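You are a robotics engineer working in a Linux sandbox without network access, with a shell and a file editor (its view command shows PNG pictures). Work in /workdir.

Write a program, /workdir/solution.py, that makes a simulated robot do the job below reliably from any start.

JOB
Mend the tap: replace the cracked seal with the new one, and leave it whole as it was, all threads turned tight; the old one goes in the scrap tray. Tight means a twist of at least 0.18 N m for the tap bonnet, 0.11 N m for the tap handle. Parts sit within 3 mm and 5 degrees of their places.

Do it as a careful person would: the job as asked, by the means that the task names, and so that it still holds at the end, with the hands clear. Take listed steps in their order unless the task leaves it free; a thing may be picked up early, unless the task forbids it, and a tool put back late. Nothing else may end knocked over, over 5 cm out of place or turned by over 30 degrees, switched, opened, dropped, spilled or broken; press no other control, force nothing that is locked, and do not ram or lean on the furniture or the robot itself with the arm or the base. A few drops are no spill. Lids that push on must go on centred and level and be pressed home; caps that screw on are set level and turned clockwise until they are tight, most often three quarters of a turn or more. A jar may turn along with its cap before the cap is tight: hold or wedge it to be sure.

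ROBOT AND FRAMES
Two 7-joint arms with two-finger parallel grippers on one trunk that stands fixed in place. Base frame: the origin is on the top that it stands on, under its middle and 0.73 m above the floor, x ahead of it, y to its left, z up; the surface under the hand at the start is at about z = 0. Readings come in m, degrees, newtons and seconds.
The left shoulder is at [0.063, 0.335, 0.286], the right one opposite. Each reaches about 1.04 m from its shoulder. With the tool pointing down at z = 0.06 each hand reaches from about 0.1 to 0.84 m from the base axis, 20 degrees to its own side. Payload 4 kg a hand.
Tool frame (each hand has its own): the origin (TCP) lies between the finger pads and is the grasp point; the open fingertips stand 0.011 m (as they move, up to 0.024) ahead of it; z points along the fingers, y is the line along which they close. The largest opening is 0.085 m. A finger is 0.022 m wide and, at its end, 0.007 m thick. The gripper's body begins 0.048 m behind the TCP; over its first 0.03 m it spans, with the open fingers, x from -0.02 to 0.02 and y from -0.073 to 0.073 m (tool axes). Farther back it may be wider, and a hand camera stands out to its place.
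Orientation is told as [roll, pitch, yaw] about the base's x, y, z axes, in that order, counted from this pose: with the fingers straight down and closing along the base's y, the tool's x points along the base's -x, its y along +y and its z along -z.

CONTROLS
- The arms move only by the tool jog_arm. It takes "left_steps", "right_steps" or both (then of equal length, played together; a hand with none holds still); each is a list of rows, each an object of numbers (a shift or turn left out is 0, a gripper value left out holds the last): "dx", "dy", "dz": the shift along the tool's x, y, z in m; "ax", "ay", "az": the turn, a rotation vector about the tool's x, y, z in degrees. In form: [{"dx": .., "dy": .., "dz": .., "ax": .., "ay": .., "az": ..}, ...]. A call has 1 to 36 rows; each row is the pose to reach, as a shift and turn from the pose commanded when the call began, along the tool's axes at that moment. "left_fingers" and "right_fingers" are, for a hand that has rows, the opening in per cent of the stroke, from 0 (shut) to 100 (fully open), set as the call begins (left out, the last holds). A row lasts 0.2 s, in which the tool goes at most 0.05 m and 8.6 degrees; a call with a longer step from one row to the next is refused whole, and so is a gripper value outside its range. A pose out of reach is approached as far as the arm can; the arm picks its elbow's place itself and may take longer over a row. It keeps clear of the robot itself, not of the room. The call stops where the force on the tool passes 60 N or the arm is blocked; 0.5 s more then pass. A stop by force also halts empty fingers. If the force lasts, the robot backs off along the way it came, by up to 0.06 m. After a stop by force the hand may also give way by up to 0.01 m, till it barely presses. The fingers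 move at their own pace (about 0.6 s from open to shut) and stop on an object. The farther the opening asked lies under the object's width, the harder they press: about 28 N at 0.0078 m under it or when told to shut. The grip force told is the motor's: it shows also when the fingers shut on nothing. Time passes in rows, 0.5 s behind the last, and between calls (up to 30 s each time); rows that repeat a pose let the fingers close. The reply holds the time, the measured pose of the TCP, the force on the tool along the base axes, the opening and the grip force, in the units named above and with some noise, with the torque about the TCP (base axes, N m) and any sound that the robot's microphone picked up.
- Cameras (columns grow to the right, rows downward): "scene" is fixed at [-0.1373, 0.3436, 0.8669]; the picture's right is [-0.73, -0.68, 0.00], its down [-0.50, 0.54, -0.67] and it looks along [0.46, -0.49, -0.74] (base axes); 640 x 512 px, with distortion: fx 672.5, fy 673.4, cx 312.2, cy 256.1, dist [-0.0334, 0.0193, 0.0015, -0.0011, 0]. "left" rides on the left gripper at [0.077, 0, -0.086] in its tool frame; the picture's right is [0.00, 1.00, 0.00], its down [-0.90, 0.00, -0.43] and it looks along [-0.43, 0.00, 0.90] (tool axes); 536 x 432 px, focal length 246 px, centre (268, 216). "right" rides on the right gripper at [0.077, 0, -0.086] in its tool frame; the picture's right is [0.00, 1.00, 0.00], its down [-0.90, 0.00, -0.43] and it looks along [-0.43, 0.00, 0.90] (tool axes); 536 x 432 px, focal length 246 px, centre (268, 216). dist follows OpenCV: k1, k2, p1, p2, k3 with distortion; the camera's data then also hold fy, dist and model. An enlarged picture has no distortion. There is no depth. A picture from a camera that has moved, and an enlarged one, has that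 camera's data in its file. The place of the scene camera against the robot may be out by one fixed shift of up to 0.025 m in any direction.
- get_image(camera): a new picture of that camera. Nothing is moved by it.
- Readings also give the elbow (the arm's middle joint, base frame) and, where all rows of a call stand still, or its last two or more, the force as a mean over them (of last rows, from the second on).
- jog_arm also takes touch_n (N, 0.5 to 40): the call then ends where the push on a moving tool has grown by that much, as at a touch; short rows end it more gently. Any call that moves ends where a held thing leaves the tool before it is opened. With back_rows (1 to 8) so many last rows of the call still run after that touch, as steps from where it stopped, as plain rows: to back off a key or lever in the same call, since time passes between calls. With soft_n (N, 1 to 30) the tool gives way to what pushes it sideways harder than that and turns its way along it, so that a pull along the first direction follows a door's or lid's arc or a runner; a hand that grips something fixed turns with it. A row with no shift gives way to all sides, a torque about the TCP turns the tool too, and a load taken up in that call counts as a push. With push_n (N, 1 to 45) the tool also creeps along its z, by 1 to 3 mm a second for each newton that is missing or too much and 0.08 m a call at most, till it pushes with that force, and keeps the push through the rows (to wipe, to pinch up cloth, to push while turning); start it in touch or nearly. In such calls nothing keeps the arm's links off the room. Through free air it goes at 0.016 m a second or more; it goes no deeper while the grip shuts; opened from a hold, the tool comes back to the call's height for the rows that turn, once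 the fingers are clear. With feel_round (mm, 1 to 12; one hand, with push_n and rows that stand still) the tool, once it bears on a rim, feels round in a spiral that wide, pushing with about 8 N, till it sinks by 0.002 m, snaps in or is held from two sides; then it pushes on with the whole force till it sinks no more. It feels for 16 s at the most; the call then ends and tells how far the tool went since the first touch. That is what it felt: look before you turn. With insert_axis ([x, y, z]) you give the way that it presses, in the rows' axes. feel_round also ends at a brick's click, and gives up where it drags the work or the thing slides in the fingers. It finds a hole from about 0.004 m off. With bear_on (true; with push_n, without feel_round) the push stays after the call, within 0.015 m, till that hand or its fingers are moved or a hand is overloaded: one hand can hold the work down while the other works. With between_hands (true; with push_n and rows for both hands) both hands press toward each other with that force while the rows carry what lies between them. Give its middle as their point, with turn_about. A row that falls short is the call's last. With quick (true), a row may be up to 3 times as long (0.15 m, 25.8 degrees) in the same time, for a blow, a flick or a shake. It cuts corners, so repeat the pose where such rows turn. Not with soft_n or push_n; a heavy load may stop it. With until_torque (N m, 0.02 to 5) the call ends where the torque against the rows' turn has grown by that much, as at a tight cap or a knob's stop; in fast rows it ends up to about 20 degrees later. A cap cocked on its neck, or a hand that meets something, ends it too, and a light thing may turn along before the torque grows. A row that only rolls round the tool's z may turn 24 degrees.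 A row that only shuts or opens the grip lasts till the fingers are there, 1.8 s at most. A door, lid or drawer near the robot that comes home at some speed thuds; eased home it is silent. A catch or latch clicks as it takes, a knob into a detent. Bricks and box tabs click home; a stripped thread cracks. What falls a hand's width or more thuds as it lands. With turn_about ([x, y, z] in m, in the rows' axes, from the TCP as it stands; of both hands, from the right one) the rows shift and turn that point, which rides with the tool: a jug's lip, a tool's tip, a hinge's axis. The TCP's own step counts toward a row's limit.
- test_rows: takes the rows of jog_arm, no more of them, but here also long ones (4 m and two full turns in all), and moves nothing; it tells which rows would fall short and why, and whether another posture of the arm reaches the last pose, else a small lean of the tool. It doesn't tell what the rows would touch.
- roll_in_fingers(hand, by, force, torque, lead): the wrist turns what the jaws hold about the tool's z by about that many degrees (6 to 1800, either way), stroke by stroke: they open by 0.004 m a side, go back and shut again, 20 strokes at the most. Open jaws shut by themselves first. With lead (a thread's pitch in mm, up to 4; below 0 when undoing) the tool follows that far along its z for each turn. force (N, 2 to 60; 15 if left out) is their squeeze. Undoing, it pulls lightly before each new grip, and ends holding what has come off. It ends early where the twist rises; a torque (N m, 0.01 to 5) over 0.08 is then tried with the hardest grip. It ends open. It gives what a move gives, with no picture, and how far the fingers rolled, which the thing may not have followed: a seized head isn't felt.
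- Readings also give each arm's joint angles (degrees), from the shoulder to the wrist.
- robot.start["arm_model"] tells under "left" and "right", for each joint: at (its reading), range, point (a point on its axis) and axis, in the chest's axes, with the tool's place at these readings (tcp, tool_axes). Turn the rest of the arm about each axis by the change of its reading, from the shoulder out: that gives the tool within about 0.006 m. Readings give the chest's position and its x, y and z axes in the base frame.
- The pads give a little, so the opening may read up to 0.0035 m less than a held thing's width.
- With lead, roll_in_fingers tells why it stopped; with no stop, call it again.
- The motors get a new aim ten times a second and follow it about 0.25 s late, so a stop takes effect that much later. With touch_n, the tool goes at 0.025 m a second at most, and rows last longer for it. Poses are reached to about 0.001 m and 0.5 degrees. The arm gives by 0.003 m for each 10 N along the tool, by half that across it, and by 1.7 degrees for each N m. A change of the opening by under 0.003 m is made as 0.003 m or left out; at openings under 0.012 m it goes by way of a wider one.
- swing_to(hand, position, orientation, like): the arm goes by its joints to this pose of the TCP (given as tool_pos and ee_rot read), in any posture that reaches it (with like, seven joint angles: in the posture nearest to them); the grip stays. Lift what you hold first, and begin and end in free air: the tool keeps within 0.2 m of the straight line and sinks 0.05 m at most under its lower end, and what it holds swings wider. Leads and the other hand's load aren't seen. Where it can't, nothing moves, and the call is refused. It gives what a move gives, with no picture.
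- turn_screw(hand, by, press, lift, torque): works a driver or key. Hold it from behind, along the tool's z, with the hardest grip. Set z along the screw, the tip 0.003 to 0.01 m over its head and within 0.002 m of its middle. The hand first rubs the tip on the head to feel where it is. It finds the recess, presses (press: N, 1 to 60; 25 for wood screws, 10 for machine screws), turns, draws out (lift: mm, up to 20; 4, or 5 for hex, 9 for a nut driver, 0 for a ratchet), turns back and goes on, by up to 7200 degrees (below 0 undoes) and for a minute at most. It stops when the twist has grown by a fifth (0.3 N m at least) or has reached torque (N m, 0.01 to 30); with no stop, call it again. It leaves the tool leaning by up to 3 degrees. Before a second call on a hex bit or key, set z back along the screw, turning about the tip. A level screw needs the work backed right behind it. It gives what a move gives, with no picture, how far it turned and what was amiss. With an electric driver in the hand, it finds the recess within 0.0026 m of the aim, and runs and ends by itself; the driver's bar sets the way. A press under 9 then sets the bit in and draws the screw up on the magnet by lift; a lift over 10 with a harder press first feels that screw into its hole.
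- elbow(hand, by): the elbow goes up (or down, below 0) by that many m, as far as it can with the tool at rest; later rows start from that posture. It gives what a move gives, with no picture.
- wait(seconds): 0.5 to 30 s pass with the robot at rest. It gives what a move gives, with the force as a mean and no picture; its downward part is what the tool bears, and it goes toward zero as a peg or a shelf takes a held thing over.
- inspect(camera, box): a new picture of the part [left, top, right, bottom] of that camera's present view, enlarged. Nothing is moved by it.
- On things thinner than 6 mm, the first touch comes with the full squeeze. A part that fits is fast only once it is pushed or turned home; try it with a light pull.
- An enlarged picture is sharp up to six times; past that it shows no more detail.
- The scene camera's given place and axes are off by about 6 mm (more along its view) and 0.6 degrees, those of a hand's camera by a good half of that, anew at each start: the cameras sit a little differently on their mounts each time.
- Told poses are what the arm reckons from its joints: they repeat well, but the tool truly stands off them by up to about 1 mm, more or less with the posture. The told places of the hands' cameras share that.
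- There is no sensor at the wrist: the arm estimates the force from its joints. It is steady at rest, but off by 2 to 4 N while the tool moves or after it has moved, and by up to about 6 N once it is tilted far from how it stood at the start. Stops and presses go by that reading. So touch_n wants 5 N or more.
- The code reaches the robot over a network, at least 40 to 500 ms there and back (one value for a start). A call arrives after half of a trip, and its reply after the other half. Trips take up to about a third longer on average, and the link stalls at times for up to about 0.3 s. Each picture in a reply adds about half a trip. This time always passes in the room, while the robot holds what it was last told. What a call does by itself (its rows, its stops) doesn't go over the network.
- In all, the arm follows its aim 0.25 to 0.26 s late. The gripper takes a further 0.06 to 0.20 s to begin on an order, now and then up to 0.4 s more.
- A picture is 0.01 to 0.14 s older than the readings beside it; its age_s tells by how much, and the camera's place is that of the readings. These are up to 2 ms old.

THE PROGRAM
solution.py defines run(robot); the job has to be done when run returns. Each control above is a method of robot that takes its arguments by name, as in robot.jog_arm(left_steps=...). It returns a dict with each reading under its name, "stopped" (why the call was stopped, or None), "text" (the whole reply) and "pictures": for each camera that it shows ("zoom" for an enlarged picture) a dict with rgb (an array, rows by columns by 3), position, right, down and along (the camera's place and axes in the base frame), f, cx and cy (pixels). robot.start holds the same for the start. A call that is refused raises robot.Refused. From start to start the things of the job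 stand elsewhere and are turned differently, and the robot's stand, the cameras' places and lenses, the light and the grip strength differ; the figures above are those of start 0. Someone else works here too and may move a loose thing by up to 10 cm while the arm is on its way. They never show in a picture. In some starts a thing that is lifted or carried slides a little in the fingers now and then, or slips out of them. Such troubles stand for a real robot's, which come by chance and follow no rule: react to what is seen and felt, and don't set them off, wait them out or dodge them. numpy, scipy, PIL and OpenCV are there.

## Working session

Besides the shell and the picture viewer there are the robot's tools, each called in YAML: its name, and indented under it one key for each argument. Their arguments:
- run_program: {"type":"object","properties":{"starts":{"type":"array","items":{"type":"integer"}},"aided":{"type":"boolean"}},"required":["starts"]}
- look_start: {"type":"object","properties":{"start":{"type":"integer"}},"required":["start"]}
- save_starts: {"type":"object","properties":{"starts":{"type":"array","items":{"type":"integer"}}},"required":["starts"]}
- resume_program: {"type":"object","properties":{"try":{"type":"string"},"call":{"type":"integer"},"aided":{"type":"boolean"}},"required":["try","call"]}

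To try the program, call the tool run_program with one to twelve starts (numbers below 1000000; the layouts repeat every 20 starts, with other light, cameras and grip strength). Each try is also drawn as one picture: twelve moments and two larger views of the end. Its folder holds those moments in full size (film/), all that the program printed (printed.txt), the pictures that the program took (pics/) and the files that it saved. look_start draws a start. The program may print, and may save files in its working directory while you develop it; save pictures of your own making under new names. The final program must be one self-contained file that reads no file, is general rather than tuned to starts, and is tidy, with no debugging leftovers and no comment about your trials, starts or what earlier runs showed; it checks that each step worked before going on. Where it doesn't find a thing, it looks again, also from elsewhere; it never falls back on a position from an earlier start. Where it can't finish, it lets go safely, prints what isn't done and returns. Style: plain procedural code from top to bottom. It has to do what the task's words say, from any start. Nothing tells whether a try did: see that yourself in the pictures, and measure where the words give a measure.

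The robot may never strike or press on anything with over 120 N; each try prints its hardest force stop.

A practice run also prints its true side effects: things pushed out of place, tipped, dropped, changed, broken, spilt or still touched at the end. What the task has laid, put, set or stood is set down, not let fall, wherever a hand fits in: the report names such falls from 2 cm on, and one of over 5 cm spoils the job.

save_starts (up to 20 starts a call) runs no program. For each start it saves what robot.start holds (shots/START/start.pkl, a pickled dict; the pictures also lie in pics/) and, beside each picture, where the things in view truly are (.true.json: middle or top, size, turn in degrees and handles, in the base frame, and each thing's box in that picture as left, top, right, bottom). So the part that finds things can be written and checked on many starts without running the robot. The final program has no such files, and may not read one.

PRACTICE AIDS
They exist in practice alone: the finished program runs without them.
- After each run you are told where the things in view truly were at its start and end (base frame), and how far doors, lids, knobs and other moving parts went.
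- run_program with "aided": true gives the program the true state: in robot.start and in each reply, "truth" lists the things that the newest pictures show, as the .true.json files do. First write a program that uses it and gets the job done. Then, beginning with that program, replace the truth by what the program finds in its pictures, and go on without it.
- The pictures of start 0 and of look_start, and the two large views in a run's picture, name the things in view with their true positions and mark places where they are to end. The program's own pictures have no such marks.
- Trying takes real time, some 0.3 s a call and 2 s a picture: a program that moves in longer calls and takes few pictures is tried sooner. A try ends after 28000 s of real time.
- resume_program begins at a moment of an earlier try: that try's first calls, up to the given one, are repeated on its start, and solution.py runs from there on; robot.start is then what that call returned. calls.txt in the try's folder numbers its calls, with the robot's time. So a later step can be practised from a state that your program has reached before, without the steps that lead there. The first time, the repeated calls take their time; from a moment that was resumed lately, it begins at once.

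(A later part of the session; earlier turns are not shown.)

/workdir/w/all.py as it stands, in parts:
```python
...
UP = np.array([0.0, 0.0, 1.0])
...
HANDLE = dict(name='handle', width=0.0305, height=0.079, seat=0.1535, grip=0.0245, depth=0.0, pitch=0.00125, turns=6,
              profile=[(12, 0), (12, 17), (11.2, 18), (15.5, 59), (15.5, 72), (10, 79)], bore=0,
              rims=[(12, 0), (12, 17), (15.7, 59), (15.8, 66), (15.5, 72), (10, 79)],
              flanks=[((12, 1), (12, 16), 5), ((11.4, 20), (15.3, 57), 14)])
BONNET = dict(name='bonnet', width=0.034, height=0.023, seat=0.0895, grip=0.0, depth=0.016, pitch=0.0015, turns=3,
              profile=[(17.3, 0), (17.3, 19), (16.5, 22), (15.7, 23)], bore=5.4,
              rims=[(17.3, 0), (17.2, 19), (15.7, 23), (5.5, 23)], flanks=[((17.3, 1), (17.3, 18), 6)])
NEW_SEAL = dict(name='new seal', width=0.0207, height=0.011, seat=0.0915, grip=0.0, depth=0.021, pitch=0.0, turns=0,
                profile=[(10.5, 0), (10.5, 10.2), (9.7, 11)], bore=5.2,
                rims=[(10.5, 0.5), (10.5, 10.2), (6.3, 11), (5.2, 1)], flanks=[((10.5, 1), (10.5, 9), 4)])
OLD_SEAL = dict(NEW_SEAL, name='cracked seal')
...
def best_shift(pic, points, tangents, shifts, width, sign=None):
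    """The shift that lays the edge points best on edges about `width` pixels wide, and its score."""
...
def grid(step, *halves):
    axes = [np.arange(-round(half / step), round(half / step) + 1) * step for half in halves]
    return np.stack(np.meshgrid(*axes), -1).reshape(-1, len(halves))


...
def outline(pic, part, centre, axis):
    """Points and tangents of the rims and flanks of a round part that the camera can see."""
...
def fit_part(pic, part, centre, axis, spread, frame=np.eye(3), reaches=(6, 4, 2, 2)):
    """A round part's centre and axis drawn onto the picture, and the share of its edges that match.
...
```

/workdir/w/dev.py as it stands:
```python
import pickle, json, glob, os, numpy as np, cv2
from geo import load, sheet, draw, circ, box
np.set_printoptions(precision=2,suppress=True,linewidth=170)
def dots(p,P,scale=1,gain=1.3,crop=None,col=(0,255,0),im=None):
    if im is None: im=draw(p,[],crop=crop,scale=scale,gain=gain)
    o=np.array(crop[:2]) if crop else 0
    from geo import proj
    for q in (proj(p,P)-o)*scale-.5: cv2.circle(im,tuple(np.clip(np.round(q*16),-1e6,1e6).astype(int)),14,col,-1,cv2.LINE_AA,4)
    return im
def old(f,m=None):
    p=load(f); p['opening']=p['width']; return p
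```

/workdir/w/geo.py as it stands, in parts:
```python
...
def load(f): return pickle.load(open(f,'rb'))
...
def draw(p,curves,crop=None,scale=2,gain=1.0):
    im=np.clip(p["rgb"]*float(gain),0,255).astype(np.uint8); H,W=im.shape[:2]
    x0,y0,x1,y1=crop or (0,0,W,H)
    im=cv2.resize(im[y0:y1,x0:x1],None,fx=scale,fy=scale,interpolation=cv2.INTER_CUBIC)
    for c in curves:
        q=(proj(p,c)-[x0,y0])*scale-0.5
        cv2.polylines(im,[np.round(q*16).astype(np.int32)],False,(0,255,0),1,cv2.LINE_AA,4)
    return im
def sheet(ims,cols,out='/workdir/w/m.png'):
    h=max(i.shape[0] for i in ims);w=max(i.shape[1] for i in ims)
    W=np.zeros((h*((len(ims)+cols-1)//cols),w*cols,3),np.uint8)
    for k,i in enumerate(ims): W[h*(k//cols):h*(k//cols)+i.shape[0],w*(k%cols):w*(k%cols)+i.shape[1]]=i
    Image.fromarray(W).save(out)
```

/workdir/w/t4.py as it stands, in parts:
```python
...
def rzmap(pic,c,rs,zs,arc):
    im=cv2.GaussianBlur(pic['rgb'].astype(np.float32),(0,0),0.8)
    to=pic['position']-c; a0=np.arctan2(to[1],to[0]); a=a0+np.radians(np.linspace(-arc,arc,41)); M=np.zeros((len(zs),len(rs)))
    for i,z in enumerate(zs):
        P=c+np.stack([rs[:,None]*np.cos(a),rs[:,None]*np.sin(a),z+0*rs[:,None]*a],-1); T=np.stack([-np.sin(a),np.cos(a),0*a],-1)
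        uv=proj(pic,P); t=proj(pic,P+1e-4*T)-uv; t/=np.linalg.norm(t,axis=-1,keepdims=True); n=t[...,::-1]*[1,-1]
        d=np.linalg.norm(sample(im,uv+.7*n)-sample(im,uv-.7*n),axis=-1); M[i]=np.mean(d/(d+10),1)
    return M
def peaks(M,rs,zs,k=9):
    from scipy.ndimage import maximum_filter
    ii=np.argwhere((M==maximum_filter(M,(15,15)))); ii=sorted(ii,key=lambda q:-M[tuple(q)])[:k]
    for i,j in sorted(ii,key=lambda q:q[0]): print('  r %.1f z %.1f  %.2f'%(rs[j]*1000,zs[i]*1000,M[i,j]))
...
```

```bash
cd /workdir; grep -v 'jog' runs/017_start0/log.txt | cut -c1-220; grep -n screw_on runs/017_start0/log.txt | head -1; awk '/ screw_on/{f=1} f' runs/017_start0/log.txt | grep -E 'stroke|screw' | awk 'NR<3 || NR%2==0' | cut -c1-170
```

```text
   2.4 #3 wide 001_wide_right
   4.1 #5 wide 002_wide_left
   5.6 #7 wide 003_wide_right
   7.3 #9 wide 004_wide_left
   7.3 #9 survey [0.322, 0.135, -0.004] [0.245, -0.178, 1.826] [0.259, 0.045, 0.006]
  13.8 #12 wide 005_wide_right
  13.8 #13 cal right True [-4.3, -0.0, 5.3, 5.0, 4.3, 1.2] 006_cal_right
  13.8 #14 wide 007_wide_right
  13.8 #15 tap right [320.3, 130.4] -0.1 008_tap_right
  13.8 #15 unscrew ['right', 'handle']
  13.8 #16 plan right [320.0, 130.0, 178.0] [0.0, 0.0, 30.0] cost 0.6
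 152.2 #72 put_aside ['right', 'right']
 152.2 #73 plan right [218.0, 218.0, 64.0] [0.0, -0.2, 0.0] cost 0.0
 155.1 #75 held handle False [1.1, -0.2, 24.1] [-0.5, -0.0] was [-0.1, 0.0, 24.8] err ([-1.2, 0.0, -0.4], 'tilt', 0) 009_held_handle
 156.2 #77 held handle True [1.3, -0.2, 24.2] [-0.6, 0.0] was [1.1, -0.2, 24.1] err ([-0.7, 0.7, 0.2], 'tilt', 0) 010_held_handle
 162.3 #83 see handle match 0.85 moved [0.7, 0.3, -0.3] err ([-0.7, -0.1, -0.8], 'tilt', 0) 011_see_handle
 162.3 #83 unscrew ['right', 'bonnet']
 162.3 #84 plan right [320.0, 130.0, 106.0] [0.0, 0.0, 30.0] cost 4.9
 236.1 #113 put_aside ['right', 'right']
 236.1 #114 plan right [180.0, 102.0, 28.0] [0.0, -0.3, 0.0] cost 0.0
 239.0 #116 held bonnet False [0.4, 0.1, 17.2] [-1.7, -0.2] was [0.0, -0.0, 16.2] err ([0.1, 0.8, -0.7], 'tilt', 1) 012_held_bonnet
 240.1 #118 held bonnet True [0.7, -0.2, 17.5] [-1.7, -0.2] was [0.4, 0.1, 17.2] err ([0.2, 0.3, -0.9], 'tilt', 1) 013_held_bonnet
 246.5 #124 see bonnet match 0.82 moved [0.4, 0.4, -1.7] err ([-0.1, 0.2, -2.2], 'tilt', 0) 014_see_bonnet
 246.5 #124 scrap_old_seal []
 251.6 #126 plan left [320.0, 130.0, 112.0] [0.0, 0.0, 0.0] cost 1.1
 255.0 #128 wide 015_wide_left
 255.0 #129 cal left True [4.2, 1.6, -1.6, -1.5, -4.2, 3.0] 016_cal_left
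 255.0 #130 wide 017_wide_left
 255.0 #131 tap left [322.7, 129.3] -0.2 018_tap_left
 257.4 #133 see cracked seal match 0.81 moved [-1.6, -0.2, 0.7] err ([1.1, -1.0, 0.2], 'tilt', 0) 019_see_cracked_seal
 264.1 #137 plan left [245.0, -178.0, 30.0] [0.0, 0.0, 0.0] cost 0.0
 267.4 #139 wide 020_wide_left
 273.7 #144 see cracked seal match 0.89 moved [-1.3, -0.3, 1.1] err ([0.8, -1.4, 0.6], 'tilt', 0) 021_see_cracked_seal
 273.7 #144 fit_new_seal []
 273.7 #144 pick_up ['new seal']
 279.0 #146 plan right [259.0, 45.0, 27.0] [0.0, 0.0, -45.0] cost 1.0
 283.8 #148 see new seal match 0.96 moved [-0.3, -5.6, 0.1] err ([-0.2, 1.5, -0.4], 'tilt', 0) 022_see_new_seal
 286.3 #151 see new seal match 0.84 moved [-0.2, -0.0, -0.0] err ([-0.4, 1.5, -0.4], 'tilt', 0) 023_see_new_seal
 289.9 #154 put_on_stud ['right']
 289.9 #155 plan right [321.0, 130.0, 112.0] [0.0, -0.0, 0.0] cost 1.1
 293.2 #157 held new seal True [0.4, 0.0, 20.4] [-0.0, -0.2] was [0.4, 0.0, 20.4] err ([-1.6, 0.0, -0.9], 'tilt', 1) 024_held_new_seal
 298.6 #161 plan right [321.0, 130.0, 112.0] [0.0, -0.0, 0.0] cost 1.1
 299.6 #163 held new seal False [-0.4, -0.3, 19.3] [0.6, -0.6] was [0.4, 0.0, 20.4] err ([-0.6, 0.5, 0.0], 'tilt', 1) 025_held_new_seal
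 300.7 #165 held new seal True [-0.5, -0.3, 19.3] [0.7, -0.8] was [-0.4, -0.3, 19.3] err ([-0.1, 0.4, -0.0], 'tilt', 1) 026_held_new_seal
 308.8 #170 see new seal match 0.79 moved [-0.5, 0.1, 0.3] err ([-1.2, 0.2, -0.2], 'tilt', 0) 027_see_new_seal
 308.8 #171 plan right [320.0, 130.0, 106.0] [0.0, 0.0, 30.0] cost 4.9
 308.8 #171 pick_up ['bonnet']
 308.8 #172 plan right [180.0, 102.0, 28.0] [0.0, 0.0, 0.0] cost 0.0
 311.9 #174 see bonnet match 0.70 moved [0.1, -0.1, -0.8] err ([-0.3, -0.2, -1.3], 'tilt', 0) 028_see_bonnet
 314.8 #177 see bonnet match 0.84 moved [0.4, 0.2, 0.0] err ([0.0, -0.0, -1.3], 'tilt', 0) 029_see_bonnet
 318.0 #180 put_on_stud ['right']
 318.0 #181 plan right [321.0, 130.0, 110.0] [0.0, -0.6, 30.0] cost 1.9
 320.9 #183 held bonnet True [0.8, -0.2, 15.5] [-1.0, -0.1] was [0.6, 0.0, 15.7] err ([0.4, -0.3, -0.3], 'tilt', 1) 030_held_bonnet
 327.1 #185 screw_on ['right']
 459.5 #236 axis {'right': [320.2, 130.0], 'left': [322.7, 129.3]}
 459.5 #237 wide 031_wide_left
 459.5 #238 wide 032_wide_right
196: 327.1 #185 screw_on ['right']
 327.1 #185 screw_on ['right']
 327.1 #186   jog r screw_on 17 [320.3, 129.6, 108.1] [0.0, -1.2, -90.0] F [0.1, 0.4, 1.2] Tz 0.21 w 34.7 27.7 el 0.59  
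 333.0 #189   jog r stroke 9 [320.3, 130.3, 109.0] [0.0, 0.0, 30.0] F [1.1, 0.7, 1.4] Tz 0.08 w 47.3 0.0 el 0.5  
 340.0 #192   jog r stroke 9 [320.2, 130.2, 109.1] [-0.1, 0.2, 30.0] F [0.8, 1.1, 0.1] Tz 0.11 w 47.3 0.1 el 0.5  
 346.9 #195   jog r stroke 9 [320.1, 130.1, 108.6] [0.1, -0.1, 30.1] F [1.1, 0.1, 0.0] Tz 0.27 w 47.3 0.1 el 0.5  
 353.9 #198   jog r stroke 9 [320.1, 130.1, 107.7] [0.0, -0.2, 30.1] F [0.6, -0.2, -0.4] Tz 0.08 w 47.3 0.1 el 0.5  
 360.7 #201   jog r stroke 9 [320.3, 130.5, 107.7] [0.0, 0.2, 29.8] F [1.2, 0.7, -0.3] Tz 0.15 w 47.3 0.0 el 0.5  
 367.6 #204   jog r stroke 9 [320.8, 130.3, 106.6] [0.1, -0.1, 29.8] F [1.4, 1.2, 0.7] Tz 0.16 w 47.3 0.0 el 0.5  
 374.4 #207   jog r stroke 9 [320.2, 130.1, 106.2] [0.0, 0.0, 29.8] F [-0.1, 0.8, 1.2] Tz 0.03 w 47.3 0.1 el 0.5  
 381.9 #210   jog r stroke 9 [320.7, 129.6, 106.0] [0.0, -0.1, 29.9] F [-0.4, -0.3, -0.1] Tz 0.29 w 47.3 0.0 el 0.45  
 390.1 #213   jog r stroke 9 [320.4, 129.9, 105.7] [0.1, 0.1, 30.1] F [1.1, 1.3, -0.5] Tz 0.03 w 47.3 0.1 el 0.44  
 398.3 #216   jog r stroke 9 [320.2, 130.1, 105.1] [-0.2, -0.2, 30.2] F [1.4, 0.5, 0.2] Tz 0.23 w 47.3 0.0 el 0.45  
 406.4 #219   jog r stroke 9 [320.1, 129.9, 105.6] [-0.1, -0.1, 30.0] F [-0.4, 0.3, -0.6] Tz -0.09 w 47.6 0.0 el 0.44  
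 415.4 #222   jog r stroke 9 [320.2, 129.7, 106.1] [0.1, 0.2, 30.0] F [1.6, 0.0, 0.3] Tz 0.1 w 47.6 0.0 el 0.44  
 424.1 #225   jog r stroke 9 [320.0, 130.1, 105.8] [0.1, -0.1, 30.1] F [0.9, 0.5, 1.1] Tz -0.1 w 47.6 0.1 el 0.45  
 432.9 #228   jog r stroke 9 [319.7, 130.1, 106.2] [-0.2, -0.1, 30.0] F [0.9, 0.3, 1.6] Tz 0.18 w 46.8 0.0 el 0.44  
 441.8 #231   jog r stroke 9 [319.8, 130.0, 104.6] [-0.3, 0.0, 30.1] F [0.2, 0.3, 1.0] Tz 0.01 w 46.8 0.1 el 0.45  
 450.6 #234   jog r stroke 9 [320.1, 130.1, 106.2] [0.2, 0.0, 30.0] F [0.8, 0.4, 1.1] Tz -0.06 w 46.8 0.1 el 0.44  
```

```bash
cd /workdir; awk '/ screw_on/{f=1} f' runs/017_start0/log.txt | grep -E 'stroke' | grep -v ' w 4[0-9]' | cut -c1-170; echo; awk '/ put_on_stud/{f=1} /#171/{f=0} f' runs/017_start0/log.txt | grep jog | head -8| cut -c1-560; echo;  sed -n 12,24p runs/017_start0/log.txt | cut -c1-170; grep -E '#(6[6-9]|7[0-2]) ' runs/017_start0/log.txt | cut -c1-170
```

```text
 337.3 #191   jog r stroke 9 [320.2, 130.1, 108.6] [0.0, 0.1, -90.1] F [2.3, 0.7, -0.1] Tz 0.13 w 34.7 27.9 el 0.6  
 344.1 #194   jog r stroke 9 [320.2, 130.4, 108.6] [0.0, 0.0, -90.1] F [1.8, 0.3, 1.7] Tz 0.18 w 34.7 27.6 el 0.6  
 351.2 #197   jog r stroke 9 [320.4, 130.3, 108.4] [0.0, 0.0, -90.2] F [2.3, 0.5, 0.9] Tz 0.06 w 34.7 28.1 el 0.6  
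 358.0 #200   jog r stroke 9 [320.3, 130.4, 107.5] [-0.1, -0.1, -90.0] F [3.8, 1.1, 0.4] Tz 0.25 w 34.7 27.9 el 0.6  
 364.8 #203   jog r stroke 9 [320.3, 130.2, 107.3] [-0.1, -0.1, -90.1] F [2.6, 1.1, 1.2] Tz -0.16 w 34.7 27.3 el 0.6  
 371.7 #206   jog r stroke 9 [320.3, 130.0, 106.4] [0.0, -0.1, -90.1] F [2.0, 0.0, 1.2] Tz 0.1 w 34.7 27.1 el 0.6  
 378.5 #209   jog r stroke 14 [320.4, 130.0, 105.9] [-0.1, 0.0, -89.8] F [1.6, 1.1, 1.1] Tz -0.02 w 34.7 27.6 el 0.57  
 386.7 #212   jog r stroke 14 [320.4, 129.6, 105.7] [-0.1, 0.0, -89.9] F [1.1, -0.3, 0.8] Tz 0.13 w 34.7 27.5 el 0.52  
 394.9 #215   jog r stroke 14 [320.1, 130.3, 105.2] [0.1, -0.3, -90.0] F [1.5, 0.1, 2.1] Tz 0.29 w 33.9 25.5 el 0.53  
 403.0 #218   jog r stroke 14 [320.2, 130.4, 105.3] [0.0, 0.0, -90.1] F [0.2, 1.0, 0.5] Tz -0.05 w 33.9 25.4 el 0.52  
 411.3 #221   jog r stroke 14 [320.2, 130.4, 105.2] [-0.1, -0.1, -90.0] F [1.1, 0.3, 0.8] Tz -0.15 w 33.9 25.2 el 0.51  
 420.7 #224   jog r stroke 14 [320.3, 130.4, 105.0] [0.0, -0.3, -90.0] F [0.5, 1.1, -0.2] Tz 0.0 w 33.9 27.7 el 0.52  
 428.8 #227   jog r stroke 14 [320.2, 130.1, 104.8] [0.2, -0.1, -90.2] F [0.8, 1.7, 0.1] Tz -0.11 w 34.4 27.7 el 0.52  
 438.4 #230   jog r stroke 14 [320.2, 130.3, 104.8] [0.1, -0.3, -90.1] F [1.3, 1.1, -0.4] Tz 0.01 w 34.4 27.6 el 0.53  
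 446.5 #233   jog r stroke 14 [320.3, 130.3, 105.0] [-0.1, 0.0, -90.1] F [1.7, -0.6, 0.0] Tz -0.09 w 34.4 27.7 el 0.52  
 456.1 #236   jog r stroke 14 [320.1, 129.7, 105.0] [0.1, -0.1, -89.9] F [-0.6, 0.0, 1.6] Tz 0.16 w 34.4 27.6 el 0.53  

 289.9 #156   jog r travel 12 [319.8, 130.0, 165.5] [0.0, -0.1, 0.0] F [1.4, 0.6, 0.1] Tz 0.05 w 16.8 18.5 el 0.59  
 293.2 #158   jog r bring_ove 2 [319.8, 129.9, 165.7] [0.0, -0.1, -0.1] F [1.3, 0.6, 0.1] Tz 0.05 w 16.8 18.8 el 0.59  
 294.6 #159   jog r feel_to 20 [320.2, 130.3, 136.5] [0.0, 0.0, -0.1] F [0.2, 0.4, 1.9] Tz 0.14 w 20.4 26.6 el 0.58 stopped in row 12 (right hand): the force on the tool changed by as much as was asked; the commanded pose now lies on the row's line, as far along as the tool got 
 297.6 #160   jog r put_on_st 2 [321.0, 129.9, 166.5] [0.0, 0.0, 0.4] F [0.7, 0.0, -0.4] Tz 0.05 w 20.4 27.2 el 0.59  
 298.6 #162   jog r travel 2 [321.0, 129.8, 166.3] [0.0, 0.0, 0.4] F [0.8, -0.2, -0.3] Tz 0.06 w 20.4 27.1 el 0.59  
 299.6 #164   jog r bring_ove 2 [320.6, 130.7, 165.3] [0.0, 0.7, -0.1] F [0.4, -0.2, 0.3] Tz 0.04 w 20.4 27.1 el 0.59  
 300.7 #166   jog r bring_ove 2 [319.5, 129.8, 165.4] [0.0, 0.7, -0.1] F [1.5, 0.6, 0.8] Tz -0.05 w 20.4 26.9 el 0.59  
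 301.9 #167   jog r feel_to 20 [319.6, 130.0, 111.1] [-0.1, 0.7, -0.1] F [0.7, 0.1, 3.5] Tz 0.06 w 20.4 27.0 el 0.57 stopped in row 20 (right hand): the force on the tool changed by as much as was asked; the commanded pose now lies on the row's line, as far along as the tool got 

  13.8 #12 wide 005_wide_right
  13.8 #13 cal right True [-4.3, -0.0, 5.3, 5.0, 4.3, 1.2] 006_cal_right
  13.8 #14 wide 007_wide_right
  13.8 #15 tap right [320.3, 130.4] -0.1 008_tap_right
  13.8 #15 unscrew ['right', 'handle']
  13.8 #16 plan right [320.0, 130.0, 178.0] [0.0, 0.0, 30.0] cost 0.6
  13.8 #17   jog r travel 14 [320.7, 130.4, 223.3] [0.1, 0.0, -90.1] F [0.5, 0.2, 0.1] Tz 0.04 w 43.1 0.1 el 0.64  
  18.5 #18   jog r feel_to 10 [320.5, 130.4, 177.8] [0.0, 0.0, -90.1] F [-0.4, -0.5, 1.5] Tz 0.11 w 43.1 0.1 el 0.62  
  21.0 #19   jog r set_finge 1 [320.2, 130.4, 178.1] [0.0, 0.0, -90.1] F [0.3, 1.0, 1.2] Tz 0.07 w 30.5 25.3 el 0.62  
  22.2 #20   jog r stroke 9 [320.0, 129.9, 178.5] [0.0, -0.4, 30.2] F [-1.7, 2.3, -6.3] Tz 0.01 w 30.5 25.5 el 0.53  
  25.0 #21   jog r stroke 9 [319.9, 130.1, 178.5] [0.0, 0.3, -89.9] F [1.3, 0.6, 0.5] Tz 0.12 w 43.7 0.1 el 0.63  
  28.8 #22   jog r set_finge 1 [320.2, 130.1, 178.6] [0.0, 0.3, -89.8] F [1.2, 0.0, 1.3] Tz 0.19 w 30.5 24.6 el 0.63  
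  29.7 #23   jog r stroke 9 [320.2, 129.9, 179.0] [0.0, -0.2, 30.4] F [-2.2, 1.3, -6.4] Tz 0.03 w 30.5 24.4 el 0.53  
 136.0 #66   jog r stroke 9 [320.1, 130.6, 184.5] [0.0, -0.2, -90.0] F [1.4, 1.2, 0.8] Tz -0.06 w 43.1 0.1 el 0.61  
 139.8 #67   jog r set_finge 1 [320.2, 130.6, 184.7] [-0.1, -0.2, -90.0] F [1.5, 0.8, 1.2] Tz -0.05 w 30.5 24.6 el 0.61  
 141.0 #68   jog r stroke 9 [320.0, 130.0, 185.1] [0.0, -0.3, 30.2] F [-1.5, 2.4, -6.1] Tz 0.2 w 30.5 25.6 el 0.59  
 143.8 #69   jog r stroke 9 [320.4, 130.2, 184.7] [0.1, 0.2, -90.0] F [-0.3, -0.7, -0.1] Tz 0.04 w 43.1 0.1 el 0.61  
 147.1 #70   jog r set_finge 1 [320.2, 130.2, 185.0] [0.1, 0.2, -90.0] F [-0.9, 0.1, 1.1] Tz 0.05 w 30.5 25.5 el 0.61  
 148.1 #71   jog r stroke 9 [320.4, 129.6, 188.3] [0.0, -0.2, 30.1] F [1.6, 1.1, 0.2] Tz 0.03 w 30.5 25.8 el 0.6  
 150.9 #72   jog r feel_to 4 [320.1, 130.0, 204.0] [0.0, -0.1, 30.0] F [0.1, 1.4, -0.4] Tz 0.2 w 30.5 25.9 el 0.6  
 152.2 #72 put_aside ['right', 'right']
```

View /workdir/runs/017_start0/film.png

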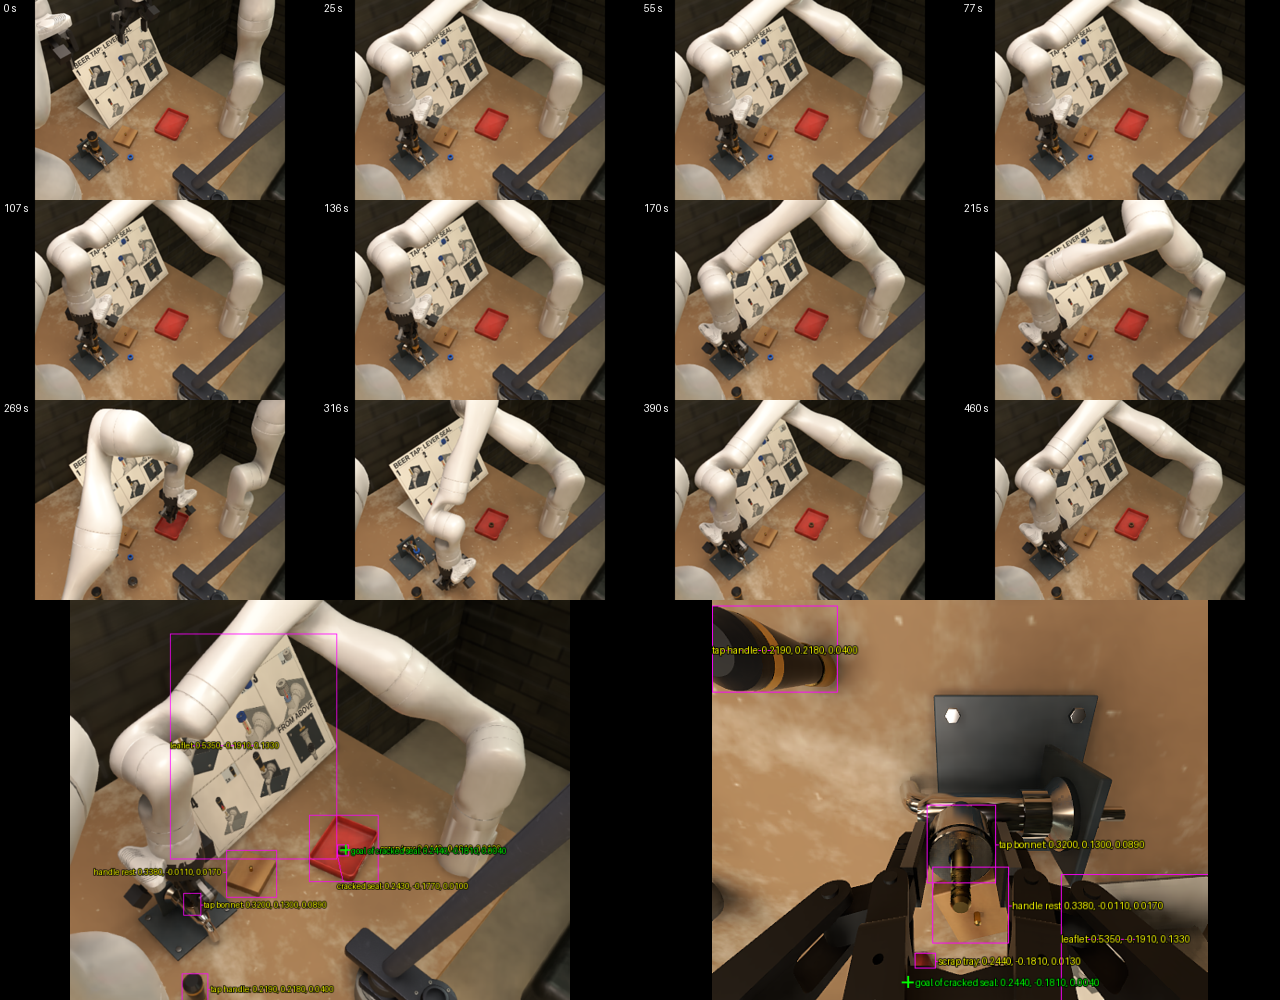

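```bash
cd /workdir/w; cat > show.py <<'EOF'
import sys; exec(open('/workdir/w/all.py').read())
from dev import *
PARTS={p['name']:p for p in (HANDLE,BONNET,NEW_SEAL,OLD_SEAL)}
ims=[]
for f in sys.argv[2:]:
    p=load(f); im=None
    if 'fit' in p:
        c,a=p['fit'][:2]
        if 'held' in f: c,a=p['tool'][0]+p['tool'][1]@c,p['tool'][1]@a
        im=dots(p,outline(p,PARTS[p['part']],c,a)[0])
    else: im=draw(p,[],scale=1,gain=1.2)
    cv2.putText(im,f.split('runs/')[-1][:-4],(4,14),0,.5,(255,255,0),1,cv2.LINE_AA); ims.append(im)
sheet(ims,int(sys.argv[1]))
EOF
R=../runs/017_start0; python3 show.py 3 $R/023* $R/024* $R/025* $R/027* $R/019* $R/014*; grep -E '#(13[4-7]|14[0-3]|15[2-4]) ' $R/log.txt | cut -c1-170
```

```text
 257.4 #134   jog l feel_to 11 [322.9, 129.4, 112.5] [0.2, 0.0, 0.2] F [-2.4, -0.5, -0.5] Tz -0.01 w 33.3 0.0 el 0.68  
 260.3 #135   jog l set_finge 1 [322.9, 129.4, 112.4] [0.2, 0.0, 0.2] F [-2.0, -0.8, -0.7] Tz -0.03 w 20.7 26.8 el 0.68  
 261.3 #136   jog l feel_to 11 [322.9, 129.4, 167.2] [0.2, -0.1, 0.2] F [-1.6, 0.3, -1.5] Tz -0.11 w 20.7 27.2 el 0.69  
 264.1 #137 plan left [245.0, -178.0, 30.0] [0.0, 0.0, 0.0] cost 0.0
 267.4 #140   jog l scrap_old 3 [244.7, -177.8, 64.8] [0.1, 0.0, 0.2] F [-1.0, -0.3, -1.3] Tz -0.13 w 20.7 27.4 el 0.57  
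 268.7 #141   jog l feel_to 10 [245.4, -178.1, 30.3] [0.1, 0.0, -0.3] F [-1.5, 0.2, -0.3] Tz -0.01 w 20.7 26.5 el 0.56 stopped in row 10 (left hand): the force on the too
 271.6 #142   jog l set_finge 1 [245.4, -178.1, 30.2] [0.1, 0.0, -0.3] F [-1.0, -0.1, -0.9] Tz -0.02 w 33.9 0.0 el 0.56  
 272.6 #143   jog l scrap_old 3 [245.2, -177.8, 90.2] [0.0, 0.0, 0.2] F [-2.2, -0.2, -1.7] Tz 0.0 w 33.9 0.2 el 0.59  
 286.3 #152   jog r pick_up 2 [259.1, 39.4, 26.0] [-0.1, 0.0, -45.1] F [0.8, 0.8, 2.1] Tz 0.09 w 33.9 0.1 el 0.6  
 287.4 #153   jog r set_finge 1 [258.3, 38.6, 26.0] [-0.1, 0.0, -45.1] F [1.2, 1.4, 0.2] Tz -0.01 w 16.8 18.0 el 0.6  
 288.9 #154   jog r pick_up 2 [257.9, 39.4, 46.0] [-0.1, 0.0, -45.1] F [1.8, 1.8, 1.4] Tz 0.24 w 16.8 18.1 el 0.61  
 289.9 #154 put_on_stud ['right']
```

View /workdir/w/m.png

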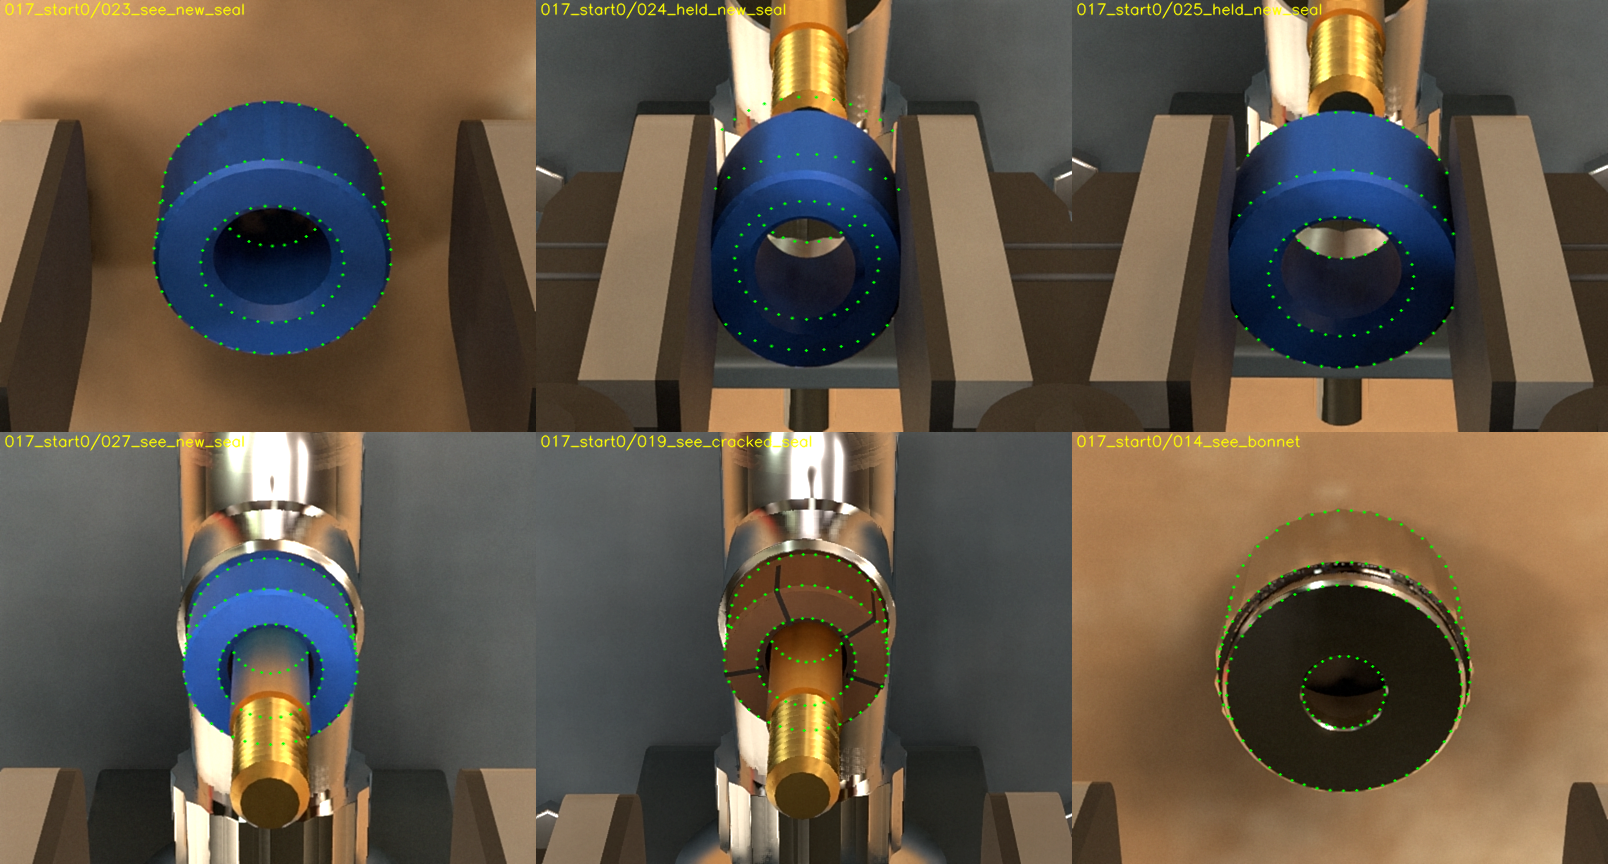

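```bash
cd /workdir/w; cat > t9.py <<'EOF'
exec(open('all.py').read())
from dev import *; from t4 import rzmap, peaks
R='../runs/017_start0/'
p=load(R+'027_see_new_seal.pkl'); c=np.array([.3202,.1301,0])
rs=np.arange(.001,.006,.00005); zs=np.arange(.105,.133,.0001); peaks(rzmap(p,c,rs,zs,170),rs,zs,5); print(); peaks(rzmap(p,c,rs,zs,70),rs,zs,6)
STUD=dict(profile=[(4,0),(4,28.3),(2.7,30)],bore=0,rims=[(4,28.3),(2.7,30)],flanks=[((4,1),(4,27),16)])
ims=[]
for f in ('027_see_new_seal','019_see_cracked_seal','025_held_new_seal'):
    p=load(R+f+'.pkl'); cc=c+[0,0,.113]; s,sc=best_shift(p,*outline(p,STUD,cc,UP),grid(.0003,.004,.004,0),3)
    q,a,m=fit_part(p,STUD,cc+s,UP,[.003,.003,.0001,.001,.001,.001]); print((q-cc)*1000,m); ims.append(dots(p,outline(p,STUD,q,a)[0]))
sheet(ims,3)
EOF
python3 t9.py
```

```text
  r 3.1 z 109.1  0.61
  r 3.7 z 110.4  0.61
  r 4.5 z 110.7  0.65
  r 4.0 z 125.2  0.75
  r 2.9 z 126.8  0.79

  r 3.4 z 109.9  0.71
  r 4.6 z 110.9  0.72
  r 3.9 z 111.0  0.71
  r 1.0 z 123.1  0.69
  r 4.3 z 125.7  0.71
  r 3.0 z 126.9  0.83
[-0.64  0.11  0.01] 0.5569620253164557
[ 1.29 -0.98  0.03] 0.5822784810126582
[-3.97  0.07  0.  ] 0.5074626865671642
```

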